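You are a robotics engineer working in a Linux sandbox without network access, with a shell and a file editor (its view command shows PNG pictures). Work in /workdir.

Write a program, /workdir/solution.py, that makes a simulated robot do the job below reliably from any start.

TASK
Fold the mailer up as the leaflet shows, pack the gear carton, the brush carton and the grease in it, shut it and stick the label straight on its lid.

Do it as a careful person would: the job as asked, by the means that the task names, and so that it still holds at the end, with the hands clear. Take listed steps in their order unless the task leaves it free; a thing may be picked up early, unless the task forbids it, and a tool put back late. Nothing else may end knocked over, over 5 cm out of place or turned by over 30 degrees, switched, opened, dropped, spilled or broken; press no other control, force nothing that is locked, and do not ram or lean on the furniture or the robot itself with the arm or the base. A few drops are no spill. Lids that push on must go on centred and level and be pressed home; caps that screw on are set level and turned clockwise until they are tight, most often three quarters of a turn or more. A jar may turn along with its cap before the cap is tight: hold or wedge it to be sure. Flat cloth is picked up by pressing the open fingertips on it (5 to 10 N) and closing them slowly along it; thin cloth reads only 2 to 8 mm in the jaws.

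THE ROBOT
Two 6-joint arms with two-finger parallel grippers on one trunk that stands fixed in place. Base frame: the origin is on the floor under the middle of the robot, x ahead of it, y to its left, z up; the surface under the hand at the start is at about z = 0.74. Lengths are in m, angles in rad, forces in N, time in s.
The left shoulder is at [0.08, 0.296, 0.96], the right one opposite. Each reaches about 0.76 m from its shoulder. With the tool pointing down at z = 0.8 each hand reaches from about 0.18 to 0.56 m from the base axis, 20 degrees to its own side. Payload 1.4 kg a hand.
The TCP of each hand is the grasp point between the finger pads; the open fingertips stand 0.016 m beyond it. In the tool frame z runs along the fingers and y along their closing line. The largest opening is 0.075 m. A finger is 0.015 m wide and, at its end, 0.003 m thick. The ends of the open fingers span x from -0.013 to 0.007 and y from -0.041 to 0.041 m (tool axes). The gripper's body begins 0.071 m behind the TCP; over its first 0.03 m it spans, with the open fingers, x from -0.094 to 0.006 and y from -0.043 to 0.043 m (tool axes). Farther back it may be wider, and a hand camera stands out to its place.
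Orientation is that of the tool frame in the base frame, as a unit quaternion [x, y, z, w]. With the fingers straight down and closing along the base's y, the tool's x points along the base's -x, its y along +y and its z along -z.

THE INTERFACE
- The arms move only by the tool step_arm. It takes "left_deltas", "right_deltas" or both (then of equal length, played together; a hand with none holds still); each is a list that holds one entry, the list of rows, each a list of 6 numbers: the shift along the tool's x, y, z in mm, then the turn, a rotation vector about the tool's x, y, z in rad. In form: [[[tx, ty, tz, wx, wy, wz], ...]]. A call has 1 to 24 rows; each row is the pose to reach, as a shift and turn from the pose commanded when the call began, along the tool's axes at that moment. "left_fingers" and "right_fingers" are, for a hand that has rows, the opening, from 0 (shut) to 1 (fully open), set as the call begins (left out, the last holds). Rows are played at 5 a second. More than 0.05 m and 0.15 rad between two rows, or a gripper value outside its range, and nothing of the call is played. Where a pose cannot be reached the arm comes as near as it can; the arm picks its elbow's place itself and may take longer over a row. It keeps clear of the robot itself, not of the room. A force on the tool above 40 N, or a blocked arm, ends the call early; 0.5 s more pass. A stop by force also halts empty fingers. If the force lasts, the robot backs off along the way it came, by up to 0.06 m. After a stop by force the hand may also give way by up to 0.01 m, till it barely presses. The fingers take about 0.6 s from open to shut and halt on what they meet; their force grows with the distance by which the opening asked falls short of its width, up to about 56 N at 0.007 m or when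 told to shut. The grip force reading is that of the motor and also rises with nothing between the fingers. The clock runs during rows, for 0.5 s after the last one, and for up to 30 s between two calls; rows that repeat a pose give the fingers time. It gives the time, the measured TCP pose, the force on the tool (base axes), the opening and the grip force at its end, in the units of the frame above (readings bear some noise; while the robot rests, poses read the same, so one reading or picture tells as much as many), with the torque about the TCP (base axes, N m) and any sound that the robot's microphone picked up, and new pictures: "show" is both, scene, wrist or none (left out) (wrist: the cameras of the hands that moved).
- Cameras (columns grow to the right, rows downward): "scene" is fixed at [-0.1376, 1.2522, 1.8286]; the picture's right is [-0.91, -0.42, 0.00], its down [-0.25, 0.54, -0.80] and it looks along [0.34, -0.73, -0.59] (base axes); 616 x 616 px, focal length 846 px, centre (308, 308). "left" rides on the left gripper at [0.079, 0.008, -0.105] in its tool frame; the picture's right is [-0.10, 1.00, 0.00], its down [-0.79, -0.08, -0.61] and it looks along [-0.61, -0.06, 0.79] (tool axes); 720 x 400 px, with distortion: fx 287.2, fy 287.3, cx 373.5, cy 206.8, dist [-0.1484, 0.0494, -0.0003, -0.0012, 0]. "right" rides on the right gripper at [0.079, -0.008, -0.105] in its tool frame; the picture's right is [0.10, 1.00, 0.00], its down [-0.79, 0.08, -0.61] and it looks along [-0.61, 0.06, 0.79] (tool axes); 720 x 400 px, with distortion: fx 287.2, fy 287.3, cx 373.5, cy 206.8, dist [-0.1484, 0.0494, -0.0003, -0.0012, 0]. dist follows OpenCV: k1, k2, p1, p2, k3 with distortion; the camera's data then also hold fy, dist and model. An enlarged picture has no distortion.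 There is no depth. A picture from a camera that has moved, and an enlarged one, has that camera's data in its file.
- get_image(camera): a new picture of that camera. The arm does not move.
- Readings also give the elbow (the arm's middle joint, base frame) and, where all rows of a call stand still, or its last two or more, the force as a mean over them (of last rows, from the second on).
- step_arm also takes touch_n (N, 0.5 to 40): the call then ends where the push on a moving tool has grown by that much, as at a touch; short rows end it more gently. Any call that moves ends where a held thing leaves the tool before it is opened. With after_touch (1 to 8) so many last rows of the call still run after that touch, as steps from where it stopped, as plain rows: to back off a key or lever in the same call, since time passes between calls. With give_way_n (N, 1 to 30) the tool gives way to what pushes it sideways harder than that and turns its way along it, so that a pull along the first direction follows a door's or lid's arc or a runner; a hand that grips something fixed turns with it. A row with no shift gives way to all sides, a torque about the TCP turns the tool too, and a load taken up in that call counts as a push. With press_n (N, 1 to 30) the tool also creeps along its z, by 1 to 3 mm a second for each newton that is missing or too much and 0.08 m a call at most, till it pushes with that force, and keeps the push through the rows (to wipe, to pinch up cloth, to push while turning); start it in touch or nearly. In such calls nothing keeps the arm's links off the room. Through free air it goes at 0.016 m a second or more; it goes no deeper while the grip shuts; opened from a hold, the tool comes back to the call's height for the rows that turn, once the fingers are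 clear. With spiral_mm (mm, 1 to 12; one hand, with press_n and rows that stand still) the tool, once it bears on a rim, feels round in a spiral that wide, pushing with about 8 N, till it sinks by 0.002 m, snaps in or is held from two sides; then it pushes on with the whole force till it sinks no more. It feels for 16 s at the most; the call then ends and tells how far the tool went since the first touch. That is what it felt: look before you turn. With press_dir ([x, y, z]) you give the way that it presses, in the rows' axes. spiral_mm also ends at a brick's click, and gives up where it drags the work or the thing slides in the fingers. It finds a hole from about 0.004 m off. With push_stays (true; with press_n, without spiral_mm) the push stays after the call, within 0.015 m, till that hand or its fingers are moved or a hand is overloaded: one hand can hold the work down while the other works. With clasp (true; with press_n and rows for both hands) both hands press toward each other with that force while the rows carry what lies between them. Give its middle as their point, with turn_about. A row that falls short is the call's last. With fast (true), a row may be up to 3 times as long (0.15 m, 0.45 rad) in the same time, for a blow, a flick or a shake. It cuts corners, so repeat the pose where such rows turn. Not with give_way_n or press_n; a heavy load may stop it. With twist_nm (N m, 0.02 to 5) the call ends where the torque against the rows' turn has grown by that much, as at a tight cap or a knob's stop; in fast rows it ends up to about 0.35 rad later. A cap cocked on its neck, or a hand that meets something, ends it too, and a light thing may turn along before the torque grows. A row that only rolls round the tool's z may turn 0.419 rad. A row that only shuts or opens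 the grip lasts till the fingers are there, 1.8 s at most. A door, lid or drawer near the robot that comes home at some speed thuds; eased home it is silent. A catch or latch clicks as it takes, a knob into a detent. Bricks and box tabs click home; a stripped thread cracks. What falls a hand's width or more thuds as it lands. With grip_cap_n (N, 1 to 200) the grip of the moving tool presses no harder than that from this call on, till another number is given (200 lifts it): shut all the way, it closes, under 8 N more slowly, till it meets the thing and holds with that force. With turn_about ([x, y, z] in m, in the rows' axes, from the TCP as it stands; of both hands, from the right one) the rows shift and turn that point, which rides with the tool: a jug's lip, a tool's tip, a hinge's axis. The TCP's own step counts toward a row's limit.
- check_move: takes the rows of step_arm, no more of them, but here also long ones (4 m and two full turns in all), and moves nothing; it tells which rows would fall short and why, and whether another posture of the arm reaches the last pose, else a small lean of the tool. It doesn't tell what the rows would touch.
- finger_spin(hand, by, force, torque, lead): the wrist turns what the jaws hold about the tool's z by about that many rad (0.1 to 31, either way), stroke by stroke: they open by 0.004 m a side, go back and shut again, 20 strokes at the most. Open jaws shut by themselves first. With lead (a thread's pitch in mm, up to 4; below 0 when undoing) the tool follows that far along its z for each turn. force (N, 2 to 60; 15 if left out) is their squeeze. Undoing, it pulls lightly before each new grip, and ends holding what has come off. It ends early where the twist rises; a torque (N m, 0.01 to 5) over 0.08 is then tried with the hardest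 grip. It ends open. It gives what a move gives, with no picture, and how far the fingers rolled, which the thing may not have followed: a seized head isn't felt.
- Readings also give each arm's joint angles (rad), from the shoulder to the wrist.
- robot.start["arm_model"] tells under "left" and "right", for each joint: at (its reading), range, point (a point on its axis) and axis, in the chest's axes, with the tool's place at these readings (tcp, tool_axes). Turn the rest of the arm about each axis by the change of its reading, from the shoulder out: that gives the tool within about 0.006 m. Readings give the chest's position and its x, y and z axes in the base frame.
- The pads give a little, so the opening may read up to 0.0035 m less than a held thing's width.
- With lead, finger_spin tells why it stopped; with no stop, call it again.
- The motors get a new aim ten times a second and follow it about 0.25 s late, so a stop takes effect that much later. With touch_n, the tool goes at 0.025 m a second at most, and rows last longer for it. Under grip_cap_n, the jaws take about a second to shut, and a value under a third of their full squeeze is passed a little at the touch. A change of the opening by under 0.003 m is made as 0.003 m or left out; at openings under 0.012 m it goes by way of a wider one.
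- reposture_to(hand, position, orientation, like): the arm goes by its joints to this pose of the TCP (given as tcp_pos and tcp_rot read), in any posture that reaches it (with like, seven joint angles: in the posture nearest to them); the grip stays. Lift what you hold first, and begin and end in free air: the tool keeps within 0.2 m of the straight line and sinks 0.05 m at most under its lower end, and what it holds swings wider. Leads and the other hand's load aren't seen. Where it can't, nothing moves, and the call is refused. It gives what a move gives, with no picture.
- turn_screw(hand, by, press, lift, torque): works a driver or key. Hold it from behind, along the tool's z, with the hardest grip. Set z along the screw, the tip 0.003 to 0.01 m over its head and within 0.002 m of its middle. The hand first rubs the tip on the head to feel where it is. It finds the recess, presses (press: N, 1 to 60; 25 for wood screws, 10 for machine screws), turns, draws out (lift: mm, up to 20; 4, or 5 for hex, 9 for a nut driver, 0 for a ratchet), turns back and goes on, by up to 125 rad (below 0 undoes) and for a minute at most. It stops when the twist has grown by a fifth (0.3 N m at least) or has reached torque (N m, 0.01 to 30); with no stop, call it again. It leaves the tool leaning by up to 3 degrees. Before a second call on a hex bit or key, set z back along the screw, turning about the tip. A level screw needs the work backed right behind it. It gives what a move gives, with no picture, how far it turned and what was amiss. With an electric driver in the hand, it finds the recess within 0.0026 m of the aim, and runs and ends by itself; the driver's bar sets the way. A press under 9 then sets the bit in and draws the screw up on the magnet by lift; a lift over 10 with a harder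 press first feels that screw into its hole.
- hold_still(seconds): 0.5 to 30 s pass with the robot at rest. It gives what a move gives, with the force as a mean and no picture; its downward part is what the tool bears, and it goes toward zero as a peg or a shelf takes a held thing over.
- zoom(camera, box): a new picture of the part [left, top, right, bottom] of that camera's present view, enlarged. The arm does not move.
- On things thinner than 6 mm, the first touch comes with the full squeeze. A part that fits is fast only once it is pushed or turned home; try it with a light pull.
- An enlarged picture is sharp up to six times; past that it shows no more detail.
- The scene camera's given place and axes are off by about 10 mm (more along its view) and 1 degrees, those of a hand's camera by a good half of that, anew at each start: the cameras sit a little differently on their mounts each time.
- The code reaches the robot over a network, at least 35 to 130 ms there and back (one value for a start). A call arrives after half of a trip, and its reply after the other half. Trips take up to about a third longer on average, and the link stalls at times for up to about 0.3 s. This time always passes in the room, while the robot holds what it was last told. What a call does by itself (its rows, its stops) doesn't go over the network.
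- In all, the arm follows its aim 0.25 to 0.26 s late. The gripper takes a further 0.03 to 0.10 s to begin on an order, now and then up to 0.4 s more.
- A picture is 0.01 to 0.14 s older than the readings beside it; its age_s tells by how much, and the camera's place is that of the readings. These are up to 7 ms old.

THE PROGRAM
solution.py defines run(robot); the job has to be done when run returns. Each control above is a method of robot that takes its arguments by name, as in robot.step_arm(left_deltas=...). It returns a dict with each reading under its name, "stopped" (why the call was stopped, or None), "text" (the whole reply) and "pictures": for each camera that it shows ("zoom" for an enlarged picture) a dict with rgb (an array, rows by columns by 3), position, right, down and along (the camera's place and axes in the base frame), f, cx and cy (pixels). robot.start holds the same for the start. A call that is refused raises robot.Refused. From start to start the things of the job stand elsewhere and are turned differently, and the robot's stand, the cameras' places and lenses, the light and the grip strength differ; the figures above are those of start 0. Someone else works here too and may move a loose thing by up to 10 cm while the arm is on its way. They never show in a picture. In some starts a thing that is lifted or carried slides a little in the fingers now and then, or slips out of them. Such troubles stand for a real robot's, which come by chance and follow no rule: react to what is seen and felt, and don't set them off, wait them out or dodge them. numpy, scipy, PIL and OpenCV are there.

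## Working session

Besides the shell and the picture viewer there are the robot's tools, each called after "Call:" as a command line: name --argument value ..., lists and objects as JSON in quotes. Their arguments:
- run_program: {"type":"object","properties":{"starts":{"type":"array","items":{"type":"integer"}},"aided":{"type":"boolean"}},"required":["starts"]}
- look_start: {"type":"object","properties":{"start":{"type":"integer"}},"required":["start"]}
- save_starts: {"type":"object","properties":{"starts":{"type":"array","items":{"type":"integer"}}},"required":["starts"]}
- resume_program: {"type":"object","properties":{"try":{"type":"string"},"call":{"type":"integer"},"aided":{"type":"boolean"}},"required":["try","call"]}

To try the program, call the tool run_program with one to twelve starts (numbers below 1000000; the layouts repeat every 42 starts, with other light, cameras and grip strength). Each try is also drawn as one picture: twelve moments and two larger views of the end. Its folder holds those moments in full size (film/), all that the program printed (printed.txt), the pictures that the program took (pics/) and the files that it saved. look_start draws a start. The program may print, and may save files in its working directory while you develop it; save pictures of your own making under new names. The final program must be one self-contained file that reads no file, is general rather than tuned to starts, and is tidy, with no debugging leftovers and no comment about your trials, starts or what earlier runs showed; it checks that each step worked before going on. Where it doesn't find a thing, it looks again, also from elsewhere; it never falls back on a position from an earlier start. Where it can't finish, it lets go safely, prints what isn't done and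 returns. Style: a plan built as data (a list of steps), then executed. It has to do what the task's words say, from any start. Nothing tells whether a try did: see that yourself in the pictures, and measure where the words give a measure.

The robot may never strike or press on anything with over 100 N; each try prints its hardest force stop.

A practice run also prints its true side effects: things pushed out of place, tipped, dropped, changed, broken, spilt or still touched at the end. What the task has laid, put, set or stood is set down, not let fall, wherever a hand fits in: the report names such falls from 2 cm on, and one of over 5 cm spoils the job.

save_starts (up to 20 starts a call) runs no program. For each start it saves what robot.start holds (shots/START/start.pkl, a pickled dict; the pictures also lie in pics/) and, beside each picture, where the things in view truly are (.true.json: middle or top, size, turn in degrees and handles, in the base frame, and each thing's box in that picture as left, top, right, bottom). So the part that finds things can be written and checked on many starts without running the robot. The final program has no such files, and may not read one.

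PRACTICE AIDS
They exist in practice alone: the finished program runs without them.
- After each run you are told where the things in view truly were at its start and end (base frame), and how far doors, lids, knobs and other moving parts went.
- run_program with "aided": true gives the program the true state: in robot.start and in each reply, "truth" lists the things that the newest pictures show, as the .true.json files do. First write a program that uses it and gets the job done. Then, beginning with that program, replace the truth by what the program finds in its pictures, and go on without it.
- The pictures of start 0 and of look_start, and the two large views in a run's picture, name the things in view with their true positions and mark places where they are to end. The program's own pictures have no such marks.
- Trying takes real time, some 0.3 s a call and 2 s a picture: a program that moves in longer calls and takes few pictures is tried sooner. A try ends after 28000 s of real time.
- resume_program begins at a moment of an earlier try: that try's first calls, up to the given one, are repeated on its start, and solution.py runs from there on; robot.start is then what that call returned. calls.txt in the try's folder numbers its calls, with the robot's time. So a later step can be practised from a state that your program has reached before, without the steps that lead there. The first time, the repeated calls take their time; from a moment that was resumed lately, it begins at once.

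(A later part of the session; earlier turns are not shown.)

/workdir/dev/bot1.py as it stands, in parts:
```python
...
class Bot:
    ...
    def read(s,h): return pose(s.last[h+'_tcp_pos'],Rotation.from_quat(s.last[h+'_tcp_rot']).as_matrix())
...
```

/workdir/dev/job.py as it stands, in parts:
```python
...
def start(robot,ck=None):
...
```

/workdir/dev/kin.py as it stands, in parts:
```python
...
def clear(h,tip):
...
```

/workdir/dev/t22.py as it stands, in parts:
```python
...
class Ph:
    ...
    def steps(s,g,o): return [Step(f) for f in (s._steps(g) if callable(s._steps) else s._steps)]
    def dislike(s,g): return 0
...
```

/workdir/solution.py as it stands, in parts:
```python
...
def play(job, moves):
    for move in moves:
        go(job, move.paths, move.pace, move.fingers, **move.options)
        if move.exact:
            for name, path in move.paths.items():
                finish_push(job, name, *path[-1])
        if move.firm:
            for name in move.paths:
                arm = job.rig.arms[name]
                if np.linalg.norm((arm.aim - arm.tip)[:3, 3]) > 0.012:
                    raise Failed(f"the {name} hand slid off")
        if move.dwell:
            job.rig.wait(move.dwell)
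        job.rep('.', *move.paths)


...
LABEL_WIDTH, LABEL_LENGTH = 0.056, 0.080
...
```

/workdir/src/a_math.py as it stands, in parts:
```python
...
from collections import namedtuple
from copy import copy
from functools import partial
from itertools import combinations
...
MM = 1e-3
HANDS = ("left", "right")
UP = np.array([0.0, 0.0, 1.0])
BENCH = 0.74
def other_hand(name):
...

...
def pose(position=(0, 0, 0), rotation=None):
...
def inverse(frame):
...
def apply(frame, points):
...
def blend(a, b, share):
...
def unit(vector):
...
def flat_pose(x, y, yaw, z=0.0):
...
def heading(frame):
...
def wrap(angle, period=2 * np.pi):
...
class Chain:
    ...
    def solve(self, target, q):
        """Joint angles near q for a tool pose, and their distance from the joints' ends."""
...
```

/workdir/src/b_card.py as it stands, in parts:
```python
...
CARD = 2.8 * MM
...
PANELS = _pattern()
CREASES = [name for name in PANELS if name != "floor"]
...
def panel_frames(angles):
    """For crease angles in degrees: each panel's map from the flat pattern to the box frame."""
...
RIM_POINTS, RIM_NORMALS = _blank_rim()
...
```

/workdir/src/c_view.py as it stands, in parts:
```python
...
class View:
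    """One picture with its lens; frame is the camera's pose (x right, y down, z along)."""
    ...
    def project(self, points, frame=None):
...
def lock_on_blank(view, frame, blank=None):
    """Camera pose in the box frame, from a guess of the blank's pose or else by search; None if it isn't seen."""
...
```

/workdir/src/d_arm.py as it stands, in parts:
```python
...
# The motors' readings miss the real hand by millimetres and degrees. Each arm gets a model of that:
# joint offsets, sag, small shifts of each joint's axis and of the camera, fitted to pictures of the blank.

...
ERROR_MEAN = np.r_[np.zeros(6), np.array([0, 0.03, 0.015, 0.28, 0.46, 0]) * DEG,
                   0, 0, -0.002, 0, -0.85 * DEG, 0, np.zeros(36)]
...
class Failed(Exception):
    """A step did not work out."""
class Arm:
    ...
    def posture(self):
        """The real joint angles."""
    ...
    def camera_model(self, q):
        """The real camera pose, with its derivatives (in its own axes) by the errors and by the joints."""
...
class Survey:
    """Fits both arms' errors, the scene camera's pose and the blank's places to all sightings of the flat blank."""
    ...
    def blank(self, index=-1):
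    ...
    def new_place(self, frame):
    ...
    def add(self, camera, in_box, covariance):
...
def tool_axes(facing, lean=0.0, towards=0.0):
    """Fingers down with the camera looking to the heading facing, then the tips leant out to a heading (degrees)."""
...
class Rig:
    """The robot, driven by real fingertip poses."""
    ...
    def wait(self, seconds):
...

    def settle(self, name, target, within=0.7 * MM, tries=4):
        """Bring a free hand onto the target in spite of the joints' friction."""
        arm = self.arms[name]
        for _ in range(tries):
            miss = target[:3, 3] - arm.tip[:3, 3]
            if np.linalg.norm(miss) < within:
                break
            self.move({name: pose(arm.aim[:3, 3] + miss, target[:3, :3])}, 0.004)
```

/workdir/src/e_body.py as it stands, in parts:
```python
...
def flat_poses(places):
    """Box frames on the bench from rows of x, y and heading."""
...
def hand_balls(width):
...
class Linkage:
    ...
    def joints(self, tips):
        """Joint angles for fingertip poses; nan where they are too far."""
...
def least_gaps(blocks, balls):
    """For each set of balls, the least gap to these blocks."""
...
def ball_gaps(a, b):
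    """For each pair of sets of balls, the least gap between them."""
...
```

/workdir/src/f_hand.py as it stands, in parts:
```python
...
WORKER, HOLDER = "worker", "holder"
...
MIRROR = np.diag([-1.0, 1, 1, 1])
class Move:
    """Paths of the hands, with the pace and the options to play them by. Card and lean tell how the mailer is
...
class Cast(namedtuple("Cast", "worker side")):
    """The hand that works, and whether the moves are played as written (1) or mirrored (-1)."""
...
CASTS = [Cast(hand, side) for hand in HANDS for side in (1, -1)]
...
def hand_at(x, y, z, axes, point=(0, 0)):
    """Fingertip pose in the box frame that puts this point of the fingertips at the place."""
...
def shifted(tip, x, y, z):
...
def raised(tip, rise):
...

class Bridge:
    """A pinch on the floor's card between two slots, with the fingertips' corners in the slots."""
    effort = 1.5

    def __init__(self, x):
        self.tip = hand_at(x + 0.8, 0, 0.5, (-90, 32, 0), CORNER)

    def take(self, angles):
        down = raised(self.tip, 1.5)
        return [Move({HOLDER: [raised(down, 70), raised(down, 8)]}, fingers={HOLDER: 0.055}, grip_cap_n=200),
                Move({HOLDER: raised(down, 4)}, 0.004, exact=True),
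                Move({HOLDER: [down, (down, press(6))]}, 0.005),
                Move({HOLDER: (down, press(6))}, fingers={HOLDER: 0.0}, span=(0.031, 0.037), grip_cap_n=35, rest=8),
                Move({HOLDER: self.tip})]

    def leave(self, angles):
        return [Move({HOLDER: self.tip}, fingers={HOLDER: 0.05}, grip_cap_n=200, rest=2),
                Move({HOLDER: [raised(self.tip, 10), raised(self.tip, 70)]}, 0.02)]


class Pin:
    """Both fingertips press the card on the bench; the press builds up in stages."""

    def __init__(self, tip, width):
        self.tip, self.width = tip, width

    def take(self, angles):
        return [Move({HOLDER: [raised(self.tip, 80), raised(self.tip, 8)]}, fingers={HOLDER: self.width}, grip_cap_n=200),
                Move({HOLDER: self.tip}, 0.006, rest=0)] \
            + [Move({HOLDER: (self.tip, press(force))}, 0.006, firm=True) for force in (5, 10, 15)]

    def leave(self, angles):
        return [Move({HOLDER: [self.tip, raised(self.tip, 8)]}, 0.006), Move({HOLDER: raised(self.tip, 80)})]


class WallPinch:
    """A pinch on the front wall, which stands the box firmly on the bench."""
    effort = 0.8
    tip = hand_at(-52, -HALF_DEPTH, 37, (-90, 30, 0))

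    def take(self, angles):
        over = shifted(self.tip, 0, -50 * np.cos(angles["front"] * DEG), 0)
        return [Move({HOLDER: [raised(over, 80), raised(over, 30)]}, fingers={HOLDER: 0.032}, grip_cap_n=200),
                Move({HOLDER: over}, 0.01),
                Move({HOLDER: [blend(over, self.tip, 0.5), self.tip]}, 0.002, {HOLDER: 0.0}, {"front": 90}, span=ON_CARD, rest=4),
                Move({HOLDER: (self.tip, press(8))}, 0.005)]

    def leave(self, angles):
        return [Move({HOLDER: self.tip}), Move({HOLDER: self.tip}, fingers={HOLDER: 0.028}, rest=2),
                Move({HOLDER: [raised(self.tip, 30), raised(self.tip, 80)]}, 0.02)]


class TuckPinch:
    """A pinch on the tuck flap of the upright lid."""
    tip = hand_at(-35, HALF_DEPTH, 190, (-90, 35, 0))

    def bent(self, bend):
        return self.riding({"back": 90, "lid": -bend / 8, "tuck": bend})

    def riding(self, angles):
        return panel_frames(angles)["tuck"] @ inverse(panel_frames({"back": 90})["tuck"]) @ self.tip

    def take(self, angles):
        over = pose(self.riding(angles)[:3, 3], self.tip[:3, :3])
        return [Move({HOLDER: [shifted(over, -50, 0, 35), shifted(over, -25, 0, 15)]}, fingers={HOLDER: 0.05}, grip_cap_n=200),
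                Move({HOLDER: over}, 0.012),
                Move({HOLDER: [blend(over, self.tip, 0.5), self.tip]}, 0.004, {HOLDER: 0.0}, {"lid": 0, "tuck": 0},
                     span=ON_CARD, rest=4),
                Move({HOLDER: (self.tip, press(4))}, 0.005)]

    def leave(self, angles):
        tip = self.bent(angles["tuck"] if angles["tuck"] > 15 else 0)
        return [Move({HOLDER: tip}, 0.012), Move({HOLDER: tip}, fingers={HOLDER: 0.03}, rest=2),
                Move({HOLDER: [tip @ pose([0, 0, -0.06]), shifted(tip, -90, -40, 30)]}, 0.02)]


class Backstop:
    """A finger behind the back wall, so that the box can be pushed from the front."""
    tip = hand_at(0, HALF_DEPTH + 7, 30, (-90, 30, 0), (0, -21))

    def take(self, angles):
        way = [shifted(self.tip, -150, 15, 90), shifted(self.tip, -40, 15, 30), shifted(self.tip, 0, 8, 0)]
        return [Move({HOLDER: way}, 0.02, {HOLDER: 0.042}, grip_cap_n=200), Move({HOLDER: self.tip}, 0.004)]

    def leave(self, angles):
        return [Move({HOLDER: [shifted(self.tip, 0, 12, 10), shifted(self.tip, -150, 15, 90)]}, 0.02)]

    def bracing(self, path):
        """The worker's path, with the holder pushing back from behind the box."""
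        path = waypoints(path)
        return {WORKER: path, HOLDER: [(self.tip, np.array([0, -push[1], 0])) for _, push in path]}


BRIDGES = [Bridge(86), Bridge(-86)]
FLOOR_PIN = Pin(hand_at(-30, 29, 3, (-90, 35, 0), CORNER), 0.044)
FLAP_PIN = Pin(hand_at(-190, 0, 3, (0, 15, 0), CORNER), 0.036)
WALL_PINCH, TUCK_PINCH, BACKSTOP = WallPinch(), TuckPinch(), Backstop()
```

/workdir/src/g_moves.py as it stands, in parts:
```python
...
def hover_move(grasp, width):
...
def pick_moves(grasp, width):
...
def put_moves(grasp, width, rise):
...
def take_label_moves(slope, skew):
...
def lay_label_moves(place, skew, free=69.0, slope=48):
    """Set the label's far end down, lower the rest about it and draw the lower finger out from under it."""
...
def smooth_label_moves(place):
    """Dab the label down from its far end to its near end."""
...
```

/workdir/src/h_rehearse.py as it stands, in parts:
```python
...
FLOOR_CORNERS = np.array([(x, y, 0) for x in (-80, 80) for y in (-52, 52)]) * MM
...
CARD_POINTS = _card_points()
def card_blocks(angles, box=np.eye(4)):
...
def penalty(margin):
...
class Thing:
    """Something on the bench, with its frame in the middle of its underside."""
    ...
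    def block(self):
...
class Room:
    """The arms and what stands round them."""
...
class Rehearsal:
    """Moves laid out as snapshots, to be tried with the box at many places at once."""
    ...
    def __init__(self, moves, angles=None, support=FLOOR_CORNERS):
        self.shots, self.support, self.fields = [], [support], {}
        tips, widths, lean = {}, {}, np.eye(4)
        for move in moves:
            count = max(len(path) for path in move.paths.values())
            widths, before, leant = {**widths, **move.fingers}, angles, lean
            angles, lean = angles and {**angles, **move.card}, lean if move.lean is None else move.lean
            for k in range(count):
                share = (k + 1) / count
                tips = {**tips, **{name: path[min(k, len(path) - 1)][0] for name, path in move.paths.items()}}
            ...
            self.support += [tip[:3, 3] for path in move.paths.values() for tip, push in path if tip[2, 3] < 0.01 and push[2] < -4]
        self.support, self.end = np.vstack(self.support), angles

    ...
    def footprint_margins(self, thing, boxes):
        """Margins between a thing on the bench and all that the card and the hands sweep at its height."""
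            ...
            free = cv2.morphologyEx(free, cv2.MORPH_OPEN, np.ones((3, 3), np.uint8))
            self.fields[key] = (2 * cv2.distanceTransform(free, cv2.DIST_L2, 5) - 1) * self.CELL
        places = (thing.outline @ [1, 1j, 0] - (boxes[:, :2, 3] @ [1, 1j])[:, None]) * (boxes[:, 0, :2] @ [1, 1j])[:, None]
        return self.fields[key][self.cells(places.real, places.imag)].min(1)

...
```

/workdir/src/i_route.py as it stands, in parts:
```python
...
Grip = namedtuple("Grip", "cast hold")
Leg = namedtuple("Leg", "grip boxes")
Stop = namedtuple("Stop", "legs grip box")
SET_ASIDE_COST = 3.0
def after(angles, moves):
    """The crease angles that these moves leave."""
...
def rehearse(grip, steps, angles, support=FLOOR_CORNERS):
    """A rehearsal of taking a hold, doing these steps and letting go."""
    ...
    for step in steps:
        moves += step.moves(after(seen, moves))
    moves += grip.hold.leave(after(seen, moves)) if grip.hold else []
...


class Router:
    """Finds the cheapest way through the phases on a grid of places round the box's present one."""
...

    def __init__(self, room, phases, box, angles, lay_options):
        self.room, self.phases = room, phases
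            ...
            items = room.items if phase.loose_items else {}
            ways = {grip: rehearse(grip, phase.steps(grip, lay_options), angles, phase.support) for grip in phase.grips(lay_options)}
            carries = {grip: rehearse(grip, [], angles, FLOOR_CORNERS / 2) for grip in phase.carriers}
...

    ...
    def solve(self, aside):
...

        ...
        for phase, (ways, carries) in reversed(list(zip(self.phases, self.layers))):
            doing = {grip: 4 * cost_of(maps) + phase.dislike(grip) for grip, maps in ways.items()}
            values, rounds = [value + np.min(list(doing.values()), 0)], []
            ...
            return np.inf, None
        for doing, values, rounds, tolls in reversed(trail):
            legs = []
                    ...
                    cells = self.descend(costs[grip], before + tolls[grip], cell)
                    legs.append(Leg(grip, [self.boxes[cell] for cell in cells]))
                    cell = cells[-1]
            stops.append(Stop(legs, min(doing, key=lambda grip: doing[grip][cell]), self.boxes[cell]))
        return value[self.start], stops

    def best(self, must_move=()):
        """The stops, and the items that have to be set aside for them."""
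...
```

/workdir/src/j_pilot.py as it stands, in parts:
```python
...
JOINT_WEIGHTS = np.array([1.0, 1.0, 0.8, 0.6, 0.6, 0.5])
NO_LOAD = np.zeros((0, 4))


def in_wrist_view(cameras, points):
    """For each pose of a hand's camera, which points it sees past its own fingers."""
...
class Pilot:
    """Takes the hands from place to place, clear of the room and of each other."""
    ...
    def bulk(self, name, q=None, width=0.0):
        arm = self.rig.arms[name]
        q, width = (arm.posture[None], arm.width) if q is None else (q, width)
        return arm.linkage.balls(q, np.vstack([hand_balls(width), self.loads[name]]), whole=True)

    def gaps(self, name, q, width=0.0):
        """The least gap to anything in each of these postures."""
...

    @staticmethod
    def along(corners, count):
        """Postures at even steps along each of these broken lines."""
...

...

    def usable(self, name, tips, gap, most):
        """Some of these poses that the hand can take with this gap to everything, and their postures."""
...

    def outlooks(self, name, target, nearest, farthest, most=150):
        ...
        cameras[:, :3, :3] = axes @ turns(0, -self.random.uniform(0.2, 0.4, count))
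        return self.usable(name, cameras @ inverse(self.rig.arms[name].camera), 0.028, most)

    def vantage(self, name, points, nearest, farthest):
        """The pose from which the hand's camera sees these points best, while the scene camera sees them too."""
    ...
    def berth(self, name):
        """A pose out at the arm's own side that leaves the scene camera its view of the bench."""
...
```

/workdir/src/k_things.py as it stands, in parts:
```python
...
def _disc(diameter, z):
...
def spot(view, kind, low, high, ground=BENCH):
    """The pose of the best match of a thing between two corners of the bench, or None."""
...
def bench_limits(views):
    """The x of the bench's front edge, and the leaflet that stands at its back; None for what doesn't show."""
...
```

```bash
cd /workdir && python3 - <<'EOF'
def sub(f,a,b,n=1):
    s=open(f).read(); assert s.count(a)>=1,(f,a); open(f,'w').write(s.replace(a,b) if n==0 else s.replace(a,b,n))
sub('src/f_hand.py','''class Bridge:
    """A pinch on the floor's card between two slots, with the fingertips' corners in the slots."""
    effort = 1.5
''','''class Hold:
    """Take and leave give a hold's moves; effort is its cost to the router when it's taken just to carry."""
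    roles, effort, tip = (HOLDER,), 1.0, None

    def carry(self, shifts):
        """Take the mailer through these shifts of its frame, just off the bench."""
        path = [raised(shift @ self.tip, 6) for shift in [np.eye(4)] + shifts]
        return Move({HOLDER: path + [shifts[-1] @ self.tip]}, 0.012, carrying=True)


class Bridge(Hold):
    """A pinch on the floor's card between two slots, with the fingertips' corners in the slots."""
    effort = 1.5
''')
sub('src/f_hand.py','class Pin:','class Pin(Hold):')
sub('src/f_hand.py','class WallPinch:','class WallPinch(Hold):')
sub('src/f_hand.py','class TuckPinch:','class TuckPinch(Hold):')
sub('src/f_hand.py','class Backstop:','class Backstop(Hold):')
sub('src/f_hand.py','''BRIDGES = [''','''class Clasp(Hold):
    """Both hands' shut fingers on the ends of the closed box, to slide it."""
    roles = (WORKER, HOLDER)
    tip = hand_at(97.5, 0, 22, (0, 20, 22))

    def paths(self, stages):
        """Both hands' paths through stages of (the box's shift, mm out, mm up, squeeze)."""
        return {role: [(shift @ cast.tip(shifted(self.tip, out, 0, up)), shift[:3, 0] * -cast.side * squeeze)
                       for shift, out, up, squeeze in stages]
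                for role, cast in ((WORKER, Cast("right", 1)), (HOLDER, Cast("left", -1)))}

    def take(self, angles):
        return [Move(self.paths([(np.eye(4), 25, 60, 0), (np.eye(4), 12, 0, 0)]), 0.02, {WORKER: 0.0, HOLDER: 0.0}),
                Move(self.paths([(np.eye(4), 0, 0, 0), (np.eye(4), 0, 0, 4)]), 0.005)]

    def carry(self, shifts):
        return Move(self.paths([(shift, 0, 0, 4) for shift in shifts]), 0.008)

    def leave(self, angles):
        return [Move(self.paths([(np.eye(4), 0, 0, 0), (np.eye(4), 15, 0, 0), (np.eye(4), 25, 60, 0)]), 0.012)]


BRIDGES = [''')
sub('src/f_hand.py','''WALL_PINCH, TUCK_PINCH, BACKSTOP = WallPinch(), TuckPinch(), Backstop()''','''WALL_PINCH, TUCK_PINCH, BACKSTOP, CLASP = WallPinch(), TuckPinch(), Backstop(), Clasp()''')
s=open('src/i_route.py').read()
s=s.replace("moves += step.moves(after(seen, moves))","moves += step.moves(after(seen, moves), grip.hold)")
a=s.index('    def __init__(self, room, phases'); b=s.index('    @staticmethod\n    def spread')
s=s[:a]+'''    def __init__(self, room, phases):
        self.room, self.phases, angles = room, phases, room.angles
        here = np.r_[room.box[:2, 3], heading(room.box)]
        low = np.minimum(np.ceil(([0.24, -0.2] - here[:2]) / 0.02), 0).astype(int)
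        high = np.maximum(np.floor(([0.58, 0.26] - here[:2]) / 0.02), 0).astype(int)
        cells = np.moveaxis(np.mgrid[low[0]:high[0] + 1, low[1]:high[1] + 1, :48], 0, -1)
        self.boxes, self.start = flat_poses(here + cells * self.STRIDE), (-low[0], -low[1], 0)
        self.layers, self.rehearsals, packed = [], [], set()
        for phase in phases:
            items = {name: item for name, item in room.items.items() if name not in packed}
            ways = {grip: rehearse(grip, phase.steps_left(grip, angles), angles, phase.support) for grip in phase.grips}
            carries = {grip: rehearse(grip, [], angles, FLOOR_CORNERS / 2) for grip in phase.carriers}
            self.rehearsals.append((ways, carries))
            self.layers.append([{grip: self.margins(rehearsal, items, phase.packs, angles) for grip, rehearsal in ways.items()},
                                {grip: self.margins(rehearsal, items, (), angles) for grip, rehearsal in carries.items()}])
            angles, packed = next(iter(ways.values())).end, packed | set(phase.packs)

    def margins(self, rehearsal, items, packs, angles):
        """Maps of the margin to the room, and to each loose item."""
        boxes = self.boxes.reshape(-1, 4, 4)
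        maps = {None: rehearsal.margins(self.room, boxes)}
        alive = maps[None] > 0
        for name, item in items.items():
            maps[name] = np.ones(len(boxes))
            if alive.any():
                maps[name][alive] = rehearsal.footprint_margins(item, boxes[alive])
                if name in packs:
                    picking = packing_margins(self.room, name, item.frame[None], boxes[alive], angles)[0]
                    maps[name][alive] = np.minimum(maps[name][alive], picking)
        return {name: values.reshape(self.boxes.shape[:3]) for name, values in maps.items()}

'''+s[b:]
s=s.replace(" + phase.dislike(grip) for grip"," for grip")
s=s.replace("stops.append(Stop(legs, min(doing, key=lambda grip: doing[grip][cell]), self.boxes[cell]))",
 "grip = min(doing, key=lambda grip: doing[grip][cell])\n            stops.append(Stop(legs, grip, self.boxes[cell], ways[grip]))")
s=s.replace("for doing, values, rounds, tolls in reversed(trail):","for (doing, values, rounds, tolls), (ways, carries) in zip(reversed(trail), self.rehearsals):")
s=s.replace("legs.append(Leg(grip, [self.boxes[cell] for cell in cells]))","legs.append(Leg(grip, np.array([self.boxes[cell] for cell in cells]), carries[grip]))")
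s=s.replace('Leg = namedtuple("Leg", "grip boxes")','Leg = namedtuple("Leg", "grip boxes rehearsal")').replace('"legs grip box")','"legs grip box rehearsal")')
a=s.index('    def best(')
s=s[:a]+'''    def best(self):
        """The stops, None if there is no way, and the items that have to be set aside for them."""
        names = tuple(self.room.items)
        least, stops = self.solve(names)
        best = (least + SET_ASIDE_COST * len(names), stops, names)
        for count in range(len(names)):
            for aside in combinations(names, count):
                if least + SET_ASIDE_COST * count < best[0] - 0.5:
                    cost, stops = self.solve(aside)
                    best = min(best, (cost + SET_ASIDE_COST * count, stops, aside), key=lambda way: way[0])
        return best[1:]
'''
open('src/i_route.py','w').write(s)
sub('src/h_rehearse.py','''        self.support, self.end = np.vstack(self.support), angles''','''        self.support, self.end = np.vstack(self.support), angles''')
sub('src/h_rehearse.py','''        self.shots, self.support, self.fields = [], [support], {}
''','''        self.shots, self.support, self.fields, self.start = [], [support], {}, angles
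''')
sub('src/h_rehearse.py','''        return self.fields[key][self.cells(places.real, places.imag)].min(1)''','''        return self.fields[key][self.cells(places.real, places.imag)].min(1)''')
sub('src/h_rehearse.py','(2 * cv2.distanceTransform(free, cv2.DIST_L2, 5) - 1) * self.CELL','(cv2.distanceTransform(free, cv2.DIST_L2, 5) - 1.5) * self.CELL')
EOF
cat > src/hh_grasp.py <<'EOF'


# ---------------------------------------------------------------- gripping the items and the label

PACKER, LABELLER, PACK_PITCH = "left", "right", 20
Grasp = namedtuple("Grasp", "tip width")
Pinch = namedtuple("Pinch", "cast slope skew")


def item_grasps(size, packing):
    """Grasps in an item's frame. To go into the box, a carton is gripped by its ends."""
    facings = range(0, 360, 30) if size[0] == size[1] else (90, 270) if packing else (0, 90, 180, 270)
    return [Grasp(pose(UP * (5 + pitch / 15) * MM, tool_axes(facing, pitch, facing)), size[0 if facing % 180 == 90 else 1])
            for facing in facings for pitch in ((PACK_PITCH,) if packing else (5, 20, 35, 45))]


def grasp_margins(room, name, grasp, places, boxes, angles):
    """The margins of a grasp for each of these places of the item and each of these poses of the mailer."""
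    margins = np.ones((len(places), len(boxes)))
    others = [item.block for other, item in room.items.items() if other != name]
    card = [block for block in card_blocks(angles) if block.top > 0.008]
    for rise in (0, 70):
        q, leeway = room.postures(PACKER, raised(places @ grasp.tip, rise))
        margins = np.minimum(margins, leeway[:, None])
        alive = margins.max(1) > 0
        if alive.any():
            balls = room.arms[PACKER].linkage.balls(q[alive], hand_balls(min(grasp.width + 0.026, 0.075)))
            local = np.repeat(balls[:, None, 4:], len(boxes), 1)
            local[..., :3] = (local[..., :3] - boxes[:, None, :3, 3]) @ boxes[:, :3, :3]
            to_card = least_gaps(card, local.reshape(-1, *local.shape[2:])).reshape(-1, len(boxes))
            to_room = np.minimum(room.gaps(balls), 2 * least_gaps(others, balls))
            margins[alive] = np.minimum(np.minimum(margins[alive], to_card), to_room[:, None])
    return margins


def packing_margins(room, name, places, boxes, angles):
    return np.max([grasp_margins(room, name, grasp, places, boxes, angles)
                   for grasp in item_grasps(room.items[name].size, True)], 0)


def packing_grasp(room, name):
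    """The best grasp that takes an item from where it lies into the box; None if there is none."""
    item = room.items[name]
    rated = [(grasp_margins(room, name, grasp, item.frame[None], room.box[None], room.angles)[0, 0], grasp)
             for grasp in item_grasps(item.size, True)]
    margin, grasp = max(rated, key=lambda pair: pair[0])
    return grasp if margin > 0.002 else None


def side_place(room, name, box, angles, sweeps):
    """A grasp, and a place to take an item to that is clear of the sweeps (rehearsals with poses of the mailer)
    and from which it can be packed with the mailer at this pose and these angles."""
    item = room.items[name]
    grid = np.mgrid[room.edge + 0.06:0.66:0.025, -0.05:0.6:0.025, 0:np.pi:np.pi / 8].reshape(3, -1).T
    places = pose(-UP * CARD / 2) @ flat_poses(grid[grid[:, 0] > 0.23])
    margins = packing_margins(room, name, places, box[None], angles)[:, 0]
    for other, thing in room.items.items():
        if other != name:
            margins = np.minimum(margins, np.linalg.norm(places[:, :2, 3] - thing.frame[:2, 3], axis=1) - 0.085)
    places, margins = places[margins > 0], margins[margins > 0]
    for rehearsal, boxes in sweeps:
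        for local in np.linalg.inv(places) @ boxes[:, None]:
            margins = np.minimum(margins, rehearsal.footprint_margins(Thing(np.eye(4), item.size), local))
    places, margins, best = places[margins > 0], margins[margins > 0], (np.inf, None, None)
    distances = np.linalg.norm(places[:, :2, 3] - item.frame[:2, 3], axis=1)
    for grasp in item_grasps(item.size, False):
        picking = grasp_margins(room, name, grasp, item.frame[None], room.box[None], room.angles)[0, 0]
        if picking > 0 and len(places):
            putting = grasp_margins(room, name, grasp, places, room.box[None], room.angles)[:, 0]
            costs = penalty(picking) + penalty(np.minimum(margins, putting)) + 0.3 * distances
            best = min(best, (costs.min(), grasp, places[costs.argmin()]), key=lambda way: way[0])
    if best[1] is None:
        raise Failed(f"the {name} can't be gripped where it lies")
    return best[1:]


def label_pinch_for(room):
    """The flattest and straightest pinch with which the hand gets at the label."""
    bare = copy(room)
    bare.feeder = None

    def cost(pinch):
        margin = Rehearsal(pinch.cast.moves(take_label_moves(pinch.slope, pinch.skew))).margins(bare, room.label[None])[0]
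        return 2 * penalty(margin) + ((pinch.slope - 40) / 20) ** 2 + (pinch.skew / 40) ** 2 + 0.05 * (pinch.cast.side < 0)

    return min((Pinch(Cast(LABELLER, side), slope, skew) for side in (1, -1) for slope in (40, 50, 60, 70)
                for skew in (0, -15, -30, -45, 15)), key=cost)
EOF
cat > src/m_job.py <<'EOF'


# ---------------------------------------------------------------- the robot at work

def apart(a, b):
    """How far two poses on the bench differ, a turn counting as its sweep at 0.15 m."""
    return max(np.linalg.norm((a - b)[:2, 3]), 0.15 * abs(wrap(heading(a) - heading(b))))


class Job:
    """What the robot knows of the bench, and its means to look and to act."""

    def __init__(self, robot):
        self.rig = Rig(robot)
        self.scene_view = View(robot.start["pictures"]["scene"])
        self.survey = Survey(self.rig.arms, self.scene_view.frame)
        self.room = Room(self.rig.arms)
        self.pilot = Pilot(self.rig, self.room, self.scene_view.frame[:3, 3])
        self.berths, self.grip, self.anchor, self.packed = {}, None, None, set()

    # ---- looking

    def camera_pose(self, camera):
        return self.survey.scene if camera == "scene" else self.rig.arms[camera].tip @ self.rig.arms[camera].camera

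    def look(self, camera):
        view = self.rig.look(camera)
        view.frame, view.camera = self.camera_pose(camera), camera
        return view

    def zoom(self, points):
        """An enlarged scene picture of these points."""
        side = self.scene_view.rgb.shape[0]
        pixels = np.nan_to_num(self.scene_view.project(points, self.survey.scene))
        half = np.clip(np.ptp(pixels, axis=0).max() / 2 + 12, side / 10, side / 2 - 1)
        middle = np.clip((pixels.min(0) + pixels.max(0)) / 2, half, side - half)
        view = self.rig.zoom("scene", np.r_[middle - half, middle + half])
        view.frame, view.camera = self.survey.scene @ inverse(self.survey.given) @ view.frame, "scene"
        return view

    def look_at(self, name, points, nearest=0.22, farthest=0.36):
        self.fly(name, self.pilot.vantage(name, points, nearest, farthest), 0.0, rest=2)
        return self.look(name)

    def card_points(self, creases=()):
        """Points on the mailer, more of them on what these creases swing."""
        frames = panel_frames(self.room.angles)
        return np.vstack([apply(self.room.box @ frames[name], CARD_POINTS[name][::24 if name in creases else 90])
                          for name in PANELS])

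    def inspect(self, name, creases=()):
        """Measure the mailer, and above all these creases, with a free hand's camera and the others."""
        points = self.card_points(creases)
        views = [self.look_at(name, points), self.zoom(points)]
        self.measure(views + [self.look(holder) for holder in self.holders], creases)

    def notice(self, name, view):
        """Look for an item or the label in a picture, near its last place first."""
        kind, room = KINDS[name], self.room
        last = room.items[name].frame if name in room.items else room.label if name == "label" else None
        place = None if last is None else spot(view, kind, last[:2, 3] - 0.06, last[:2, 3] + 0.06)
        if place is None:
            place = spot(view, kind, (0.18, -0.6), (0.78, 0.6))
        if place is None:
            return False
        if name == "label":
            place = place @ flat_pose(0, 0, np.pi * (place[0, 1] < 0))
            room.label = place @ pose([0, -LABEL_LENGTH / 2, kind.size[2]])
            room.feeder = Thing(place @ pose([0, 0.0425, 0]), (0.12, 0.118, 0.075))
        else:
            turned = 0.0 if last is None else heading(last) - heading(place)
            turned = turned if kind.ring is not None else np.pi * round(turned / np.pi)
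            room.items[name] = Thing(place @ flat_pose(0, 0, turned), kind.size)
        return True

    def find(self, name):
        """Search for an item or the label with a hand's camera, all over the bench if need be."""
        hand = LABELLER if name == "label" else PACKER
        side = self.rig.arms[hand].side
        known = self.room.label if name == "label" else self.room.items[name].frame if name in self.room.items else None
        places = [(x, y * side, BENCH + 0.03) for y in (0.4, 0.15, -0.1) for x in (0.32, 0.56)]
        for place in ([] if known is None else [known[:3, 3]] * 2) + places:
            with suppress(Failed):
                if self.notice(name, self.look_at(hand, place + _disc(140, 0)[::2], 0.25, 0.42)):
                    return
        raise Failed(f"the {name} is nowhere to be seen")

    # ---- moving

    @property
    def holders(self):
        return [self.grip.cast.hand(role) for role in self.grip.hold.roles] if self.grip else []

    def park(self, name):
        if name not in self.berths:
            self.berths[name] = self.pilot.berth(name)
        if np.abs(self.rig.arms[name].aim - self.berths[name]).max() > 0.05:
            self.pilot.fly(name, self.berths[name], 0.0, rest=0)

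    def make_way(self, name, tips):
        """Park the other hand if it is idle and in the way of these poses."""
        other = other_hand(name)
        q = self.rig.arms[name].linkage.joints(np.array(tips))
        if other not in self.holders and (ball_gaps(self.pilot.bulk(name, q, 0.04), self.pilot.bulk(other)) < 0.03).any():
            self.park(other)

    def fly(self, name, goal, width=None, rest=0):
        self.make_way(name, [blend(self.rig.arms[name].aim, goal, 0.5), goal])
        self.pilot.fly(name, goal, width, rest)

    def play(self, moves, frame=None):
        """Play moves given in a frame: the box's unless told otherwise, and for a hand that holds, its anchor."""
        frame, clicks = self.room.box if frame is None else frame, self.rig.clicks
        frames = {name: self.anchor if name in self.holders else frame for name in HANDS}
        movers = [name for name in HANDS if any(name in move.paths for move in moves)]
        if len(movers) == 1:
            self.make_way(movers[0], [frames[movers[0]] @ tip for move in moves for tip, _ in move.paths[movers[0]]])
        arrived = set(self.holders)
        for move in moves:
            if move.clicks and self.rig.clicks >= clicks + move.clicks:
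                continue
            paths = {name: [(frames[name] @ tip, frames[name][:3, :3] @ push) for tip, push in path]
                     for name, path in move.paths.items()}
            for name in [name for name in paths if name not in arrived]:
                arrived.add(name)
                if np.abs(self.rig.arms[name].aim - paths[name][0][0]).max() > 0.05:
                    self.pilot.fly(name, paths[name][0][0], move.fingers.get(name))
            self.rig.move(paths, move.pace, move.fingers, **move.options)
            self.room.angles = {**self.room.angles, **move.card}
            for name, path in paths.items():
                self.verify(name, move, *path[-1])
            if move.dwell:
                self.rig.wait(move.dwell)

    def verify(self, name, move, tip, push):
        arm = self.rig.arms[name]
        if move.exact:
            self.rig.settle(name, tip, push)
        if move.firm and np.linalg.norm((arm.aim - arm.tip)[:3, 3]) > 0.012:
            raise Failed(f"the {name} hand slid off")
        if move.span and not move.span[0] < arm.width < move.span[1]:
            raise Failed(f"the {name} hand has no proper grip")

    def take(self, grip):
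        """Take a hold of the mailer, after a last look from just above."""
        if grip == self.grip:
            return
        self.leave()
        if grip.hold is None:
            return
        holder = grip.cast.hand(HOLDER)
        for _ in range(3):
            seen = self.room.box
            moves = grip.cast.moves(grip.hold.take(grip.cast.angles(self.room.angles)))
            self.fly(holder, seen @ moves[0].paths[holder][0][0], 0.0, rest=2)
            self.measure([self.look(holder), self.zoom(self.card_points())], ())
            if apart(seen, self.room.box) < 0.015:
                break
        self.play(moves)
        self.grip, self.anchor = grip, self.room.box

    def leave(self):
        if self.grip:
            self.play(self.grip.cast.moves(self.grip.hold.leave(self.grip.cast.angles(self.room.angles))))
            self.grip = None

    def carry(self, leg):
        """Take the mailer along a leg of its route, and correct what it then is off by."""
        cast, hold = leg.grip
        self.take(leg.grip)
        if WORKER not in hold.roles:
            self.park(cast.worker)
        for boxes in (leg.boxes[1:], leg.boxes[-1:]):
            mirror = MIRROR if cast.side < 0 else np.eye(4)
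            shifts = [inverse(self.anchor) @ box @ inverse(self.room.box) @ self.anchor for box in boxes]
            self.play(cast.moves([hold.carry([mirror @ shift @ mirror for shift in shifts])]))
            self.anchor, self.room.box = self.anchor @ shifts[-1], boxes[-1]
            self.play(cast.moves(hold.take(self.room.angles)[-1:]))
            if WORKER in hold.roles:
                self.leave()
            self.inspect(cast.worker)
            if self.grip is None or apart(self.room.box, boxes[-1]) < 0.006:
                break

    def pick_up(self, name, choose):
        """Hover over an item till it is seen to lie still, then lift it. Choose gives a grasp and what goes with it."""
        for _ in range(4):
            planned, (grasp, *rest) = self.room.items[name].frame, choose()
            self.play(Cast(PACKER, 1).moves([hover_move(*grasp)]), planned)
            if not self.notice(name, self.look(PACKER)):
                self.find(name)
            elif apart(planned, self.room.items[name].frame) < 0.02:
                self.play(Cast(PACKER, 1).moves(pick_moves(*grasp)), self.room.items[name].frame)
                self.pilot.loads[PACKER] = ITEM_LOAD
                del self.room.items[name]
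                return grasp, *rest
        raise Failed(f"the {name} doesn't lie where it was seen")

    def set_aside(self, name, box, angles, sweeps):
        self.leave()
        grasp, place = self.pick_up(name, partial(side_place, self.room, name, box, angles, sweeps))
        self.play(Cast(PACKER, 1).moves(put_moves(*grasp, 35)), place)
        self.pilot.loads[PACKER], self.room.items[name] = NO_LOAD, Thing(place, KINDS[name].size)

    def let_go(self):
        """Take the load off both hands, open those that grip and lift them clear."""
        for name in sorted(HANDS, key=lambda name: name in self.holders):
            arm = self.rig.arms[name]
            self.pilot.loads[name] = NO_LOAD
            if self.pilot.gaps(name, arm.posture[None], arm.width)[0] < 0.02:
                width = min(arm.width + 0.018, 0.075) if arm.width > 0.0005 else 0.0
                with suppress(Failed):
                    self.rig.move({name: arm.tip}, fingers={name: width}, grip_cap_n=200, rest=2)
                way = unit(UP - arm.aim[:3, 2])
                for _ in range(3):
                    with suppress(Failed):
                        self.rig.move({name: pose(0.025 * way) @ arm.aim}, 0.013, rest=0)
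        self.grip = None
EOF
cat > src/n_survey.py <<'EOF'


# ---------------------------------------------------------------- getting to know the bench and the arms

def sight_blank(job, view, camera):
    """If a picture shows the flat blank, add it to the survey; returns how far from its known place it seemed."""
    survey = job.survey
    found = lock_on_blank(view, view.frame, survey.blank() if survey.places else None)
    if not found:
        return None
    seen = view.frame @ inverse(found[0])
    if not survey.places:
        survey.new_place(seen)
    off = apart(seen, survey.blank())
    if camera == "scene" and off > 0.005 and any(sighting[0] == "scene" for sighting in survey.sightings):
        survey.new_place(seen)
    elif camera != "scene" and off > 0.02 and len(survey.sightings) > 3:
        sight_blank(job, job.look("scene"), "scene")
    survey.add(camera, *found)
    survey.solve()
    job.room.box = survey.blank()
    return off


def find_blank(job):
    """Find the flat blank in the first pictures, park the hands and look again."""
    views = {camera: View(picture) for camera, picture in job.rig.robot.start["pictures"].items()}
    for camera in ("scene",) + HANDS:
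        sight_blank(job, views[camera], camera)
    job.pilot.ceiling = BENCH + 0.06
    for name in HANDS:
        job.park(name)
    job.rig.wait(0.5)
    sight_blank(job, job.look("scene"), "scene")
    for name in HANDS * 2:
        if job.room.box is None:
            sight_blank(job, job.look_at(name, [0.4, 0, BENCH] + _disc(400, 0), 0.3, 0.42), name)
    if job.room.box is None:
        raise Failed("the mailer is nowhere to be seen")
    sight_blank(job, job.zoom(job.card_points()), "scene")


def note_limits(job, views):
    edge, leaflet = bench_limits(views)
    job.room.edge = edge or TRUNK[0].frame[0, 3] + TRUNK[0].half[0] + 0.02
    job.room.leaflet = leaflet or Thing(job.room.box @ flat_pose(0, 0, -heading(job.room.box)) @ pose([0.38, 0, 0]), (0.15, 0.7, 0.3))


def calibrate(job, name, pictures=12):
    """Look at the blank from the postures that tell most about an arm's errors; returns the pictures."""
    arm, random, count = job.rig.arms[name], job.pilot.random, 2500
    places = random.uniform([0.24, -0.08, 0.83], [0.52, 0.26, 0.90], (count, 3)) * [1, arm.side, 1]
    radials = np.degrees(np.arctan2(*(places[:, :2] - arm.linkage.foot).T[::-1]))
    stances = random.uniform([-100, 0, -140], [100, 50, 140], (count, 3)) + radials[:, None] * [1, 0, 1]
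    tips = np.array([pose(place, tool_axes(*stance)) for place, stance in zip(places, stances)])
    tips = tips[in_wrist_view(tips @ arm.camera, apply(job.room.box, RIM_POINTS[::4])).mean(1) > 0.5]
    tips, postures = job.pilot.usable(name, tips, 0.025, 120)
    slopes = [arm.camera_model(q)[1] / np.array([6e-4] * 3 + [1.5e-3] * 3)[:, None] for q in postures]
    first, views, used = HANDS.index(name) * len(ERROR_MEAN), [], np.zeros(len(tips), bool)
    while len(views) < pictures and used.sum() < min(len(tips), 2 * pictures):
        covariance = job.survey.covariance[first:, first:][:len(ERROR_MEAN), :len(ERROR_MEAN)]
        gains = np.array([np.linalg.slogdet(np.eye(6) + slope @ covariance @ slope.T)[1] for slope in slopes])
        k = (gains - 0.3 * job.pilot.effort(name, postures) - 99 * used).argmax()
        used[k] = True
        with suppress(Failed):
            job.fly(name, tips[k], 0.0, rest=2)
            view = job.look(name)
            if sight_blank(job, view, name) is not None:
                view.frame = job.camera_pose(name)
                views.append(view)
    job.park(name)
    return views


def get_ready(job):
    """Measure the bench, the arms' errors and the places of all things."""
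    find_blank(job)
    note_limits(job, [job.look("scene")])
    views = [view for name in HANDS for view in calibrate(job, name)[-5:]]
    job.rig.wait(0.5)
    views.append(job.look("scene"))
    sight_blank(job, views[-1], "scene")
    note_limits(job, views)
    missing = [name for name in KINDS if not job.notice(name, views[-1])]
    for name in sorted(missing, key=lambda name: name != "label"):
        job.find(name)
    job.pilot.ceiling = BENCH
EOF
cat > src/o_plan.py <<'EOF'


# ---------------------------------------------------------------- steps
# A step's moves serve the router's rehearsal too. After each try of a step, the pictures tell whether it is done.

class Fold:
    """Moves that leave some creases at least at the given angles. A fold with a peak goes farther at each new try."""

    def __init__(self, script, goal, peak=None, **fixed):
        self.script, self.goal, self.peak, self.fixed = script, goal, peak, fixed

    def moves(self, angles, hold, attempt=0):
        return self.script(angles, **self.fixed, **({"peak": self.peak + 5 * attempt} if self.peak else {}))

    def reached(self, angles):
        return all(angles[crease] >= least for crease, least in self.goal.items())

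    def done(self, job, grip):
        return self.reached(grip.cast.angles(job.room.angles))

    def perform(self, job, grip, attempt):
        moves = grip.cast.moves(self.moves(grip.cast.angles(job.room.angles), grip.hold, attempt))
        if not any(grip.cast.worker in move.paths for move in moves):
            job.park(grip.cast.worker)
        job.play(moves)
        job.inspect(grip.cast.worker, list(after({}, moves)))


class Loosen(Fold):
    def __init__(self, goal):
        super().__init__(loosen_moves, goal)

    def moves(self, angles, hold, attempt=0):
        return self.script(hold)


class Pack:
    """An item goes to its slot in the box."""

    def __init__(self, item, x):
        self.item, self.slot = item, hand_at(x, -4, 9, (90, PACK_PITCH, 0))

    def moves(self, angles, hold):
        return put_moves(self.slot, KINDS[self.item].size[0], 72)

    def reached(self, angles):
        return False

    def done(self, job, grip):
        return self.item in job.packed

    def perform(self, job, grip, attempt):
        room = job.room

        def choose():
            if not packing_grasp(room, self.item):
                job.set_aside(self.item, room.box, room.angles, [(rehearse(grip, [self], room.angles), room.box[None])])
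            return [packing_grasp(room, self.item)]

        if self.item in room.items:
            job.pick_up(self.item, choose)
            job.play(grip.cast.moves(self.moves(room.angles, None)))
            job.pilot.loads[PACKER] = NO_LOAD
        job.check_packed(self.item)


class Stick:
    """The label goes from the feeder onto the lid."""

    def __init__(self, pinch):
        self.pinch, self.stuck = pinch, False
        self.place = LID_TOP @ pose([pinch.cast.side * LABEL_MIDDLE * MM, -LABEL_LENGTH / 2, 0])

    def moves(self, angles, hold):
        return lay_label_moves(self.place, self.pinch.skew) + smooth_label_moves(self.place)

    def reached(self, angles):
        return False

    def done(self, job, grip):
        return self.stuck

    def perform(self, job, grip, attempt):
        cast, slope, skew = self.pinch
        job.inspect(LABELLER)
        job.park(other_hand(LABELLER))
        job.find("label")
        job.play(cast.moves(take_label_moves(slope, skew)), job.room.label)
        job.pilot.loads[LABELLER] = LABEL_LOAD
        job.study_label()
        job.play(cast.moves(lay_label_moves(self.place, skew)))
        job.pilot.loads[LABELLER] = NO_LOAD
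        job.play(cast.moves(smooth_label_moves(self.place)))
        job.inspect(LABELLER, ["lid"])
        self.stuck = True


class Phase:
    """Steps that are done with one grip at one place, and the holds that can carry the mailer there."""

    def __init__(self, title, steps, holds=(None,), sides=(1, -1), workers=HANDS, carriers=(), regrips=1, support=FLOOR_CORNERS):
        self.title, self.steps, self.regrips, self.support = title, steps, regrips, support
        self.grips = [Grip(Cast(worker, side), hold) for worker in workers for side in sides for hold in holds]
        self.carriers = [Grip(cast, hold) for cast in CASTS for hold in carriers]
        self.packs = [step.item for step in steps if isinstance(step, Pack)]

    def steps_left(self, grip, angles):
        return [step for step in self.steps if not step.reached(grip.cast.angles(angles))] or self.steps[-1:]


def build_plan(pinch):
    """The leaflet's steps. Moves are written for the right side; side -1 mirrors them."""
    ears = [Fold(ear_moves, {f"right {end} ear": 78}, 161, end=end) for end in ("front", "back")]
    raise_side = Fold(raise_side_moves, {"right outer": 32})
    lock_side = Fold(lock_side_moves, {"right outer": 80, "right top": 60, "right inner": 80})
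    wing = Fold(wing_moves, {"right wing": 78}, 152)
    wall = [WALL_PINCH]
    return [
        Phase("loosen the creases", [Loosen({"back": 17, "front": 17})], BRIDGES, carriers=BRIDGES, regrips=3,
              support=np.vstack([FLOOR_CORNERS, [(0, -0.1, 0), (0, 0.2, 0)]])),
        Phase("raise the front wall", [Fold(front_moves, {"front": 74}, 148)], [FLOOR_PIN], carriers=BRIDGES),
        Phase("raise the back wall", [Fold(back_moves, {"back": 78}, 150)], [FLAP_PIN], carriers=BRIDGES + wall),
        Phase("turn in the right ears", ears, wall, [1], carriers=wall),
        Phase("turn in the left ears", ears, wall, [-1], carriers=wall),
        Phase("roll and lock the left wall", [raise_side, Fold(square_back_moves, {"back": 84}, 93), lock_side], wall, [-1], carriers=wall),
        Phase("roll and lock the right wall", [raise_side, lock_side], wall, [1], carriers=wall),
        Phase("pack the three items", [Pack(item, x) for item, x in zip(ITEMS, (-49, -1, 49))], workers=[PACKER], carriers=wall),
        Phase("turn in the lid's right wing", [wing], [TUCK_PINCH], [1], carriers=wall),
        Phase("turn in the lid's left wing", [wing, Fold(bend_tuck_moves, {"tuck": 25}, 74)], [TUCK_PINCH], [-1]),
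        Phase("lower the lid", [Fold(lower_lid_moves, {"lid": 32})]),
        Phase("tuck the flap in", [Fold(curl_tuck_moves, {"tuck": 50}, 114), Fold(tuck_in_moves, {"lid": 58, "tuck": 85})], [BACKSTOP]),
        Phase("press the lid home", [Fold(press_lid_moves, {"lid": 87})]),
        Phase("stick the label on", [Stick(pinch)], sides=[pinch.cast.side], workers=[LABELLER], carriers=[CLASP]),
    ]


# ---------------------------------------------------------------- carrying the plan out

class Foreman:
    """Takes the job through the plan's phases, and finds a new route whenever the mailer has left the old one."""

    def __init__(self, job, plan):
        self.job, self.plan, self.stops = job, list(plan), []

    def on_route(self):
        room, stop = self.job.room, self.stops[0]
        if stop.legs:
            return apart(room.box, stop.legs[0].boxes[0]) < 0.02
        return not self.plan[0].carriers or (apart(room.box, stop.box) < 0.02 and stop.rehearsal.margins(room, room.box[None])[0] > 0)

    def route(self):
        stops, aside = Router(self.job.room, self.plan).best()
        if not stops and not (self.stops and not self.stops[0].legs):
            raise Failed("the hands find no place at which to fold the mailer")
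        self.stops = stops or self.stops
        sweeps = [(stop.rehearsal, stop.box[None]) for stop in self.stops]
        sweeps += [(leg.rehearsal, leg.boxes) for stop in self.stops for leg in stop.legs]
        for name in aside if stops else ():
            packing = next(stop for phase, stop in zip(self.plan, self.stops) if phase.packs)
            self.job.set_aside(name, packing.box, packing.rehearsal.start, sweeps)

    def arrive(self):
        for _ in range(3):
            if not self.stops or not self.on_route():
                self.route()
            while self.stops[0].legs and self.on_route():
                self.job.take(self.stops[0].legs[0].grip)
                if self.on_route():
                    self.job.carry(self.stops[0].legs.pop(0))
            if not self.stops[0].legs and self.on_route():
                return

    def work(self):
        job, grip = self.job, self.stops[0].grip
        for step in self.plan[0].steps:
            for attempt in range(4):
                if step.done(job, grip):
                    break
                if attempt == 3:
                    raise Failed("the card doesn't stay as it should")
                if job.grip != grip:
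                    job.take(grip)
                    if grip.hold in (WALL_PINCH, TUCK_PINCH):
                        job.inspect(grip.cast.worker)
                step.perform(job, grip, attempt)

    def carry_out(self):
        setbacks = 0
        while self.plan:
            try:
                if setbacks:
                    self.job.let_go()
                    self.job.inspect(min(HANDS, key=self.job.pilot.distance_to_box), CREASES)
                self.arrive()
                self.work()
            except Failed as trouble:
                setbacks += 1
                print(f"Setback at '{self.plan[0].title}': {trouble}")
                if setbacks > 3:
                    raise
            else:
                setbacks = 0
                del self.plan[0], self.stops[0]


def run(robot):
    job, foreman = Job(robot), None
    try:
        get_ready(job)
        foreman = Foreman(job, build_plan(label_pinch_for(job.room)))
        foreman.carry_out()
    except (Failed, robot.Refused) as trouble:
        left = ", ".join(phase.title for phase in foreman.plan) if foreman else "the whole job"
        print(f"Stopped because {trouble}. Not done: {left}.")
    with suppress(Failed, robot.Refused):
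        job.let_go()
        for name in HANDS:
            job.park(name)
EOF
python3 - <<'EOF'
def sub(f,a,b,n=1):
    s=open(f).read(); assert s.count(a)>=1,(f,a); open(f,'w').write(s.replace(a,b) if n==0 else s.replace(a,b,n))
sub('/workdir/src/a_math.py','from copy import copy\n','from contextlib import suppress\nfrom copy import copy\n')
s=open('/workdir/src/d_arm.py').read(); a=s.index('    def settle(')
s=s[:a]+'''    def settle(self, name, target, push):
        """Bring a hand onto the target in spite of the joints' friction: along its push, if it has one."""
        arm = self.arms[name]
        for _ in range(3):
            miss = (target - arm.tip)[:3, 3]
            if push.any():
                miss = unit(push) * np.clip(miss @ unit(push), -0.006, 0.006)
            if np.linalg.norm(miss) < 0.8 * MM:
                break
            self.move({name: (pose(arm.aim[:3, 3] + miss, target[:3, :3]), push)}, 0.007)
'''
open('/workdir/src/d_arm.py','w').write(s)
sub('/workdir/src/j_pilot.py','NO_LOAD = np.zeros((0, 4))','''NO_LOAD = np.zeros((0, 4))
ITEM_LOAD = np.array([(x, y, -5, 14) for x in (-12, 12) for y in (-16, 16)]) * MM
LABEL_LOAD = np.array([(x, 0, z, 14) for x in (-16, 16) for z in (10, 35, 58)]) * MM''')
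sub('/workdir/src/j_pilot.py','''    def usable(self''','''    def distance_to_box(self, name):
        return np.linalg.norm((self.rig.arms[name].tip - self.room.box)[:3, 3])

    def usable(self''')
sub('/workdir/src/j_pilot.py','''        return self.usable(name, cameras @ inverse(self.rig.arms[name].camera), 0.028, most)''','''        arm = self.rig.arms[name]
        return self.usable(name, np.concatenate([arm.aim[None], cameras @ inverse(arm.camera)]), 0.028, most)''')
EOF
```

```text
(no output)
```

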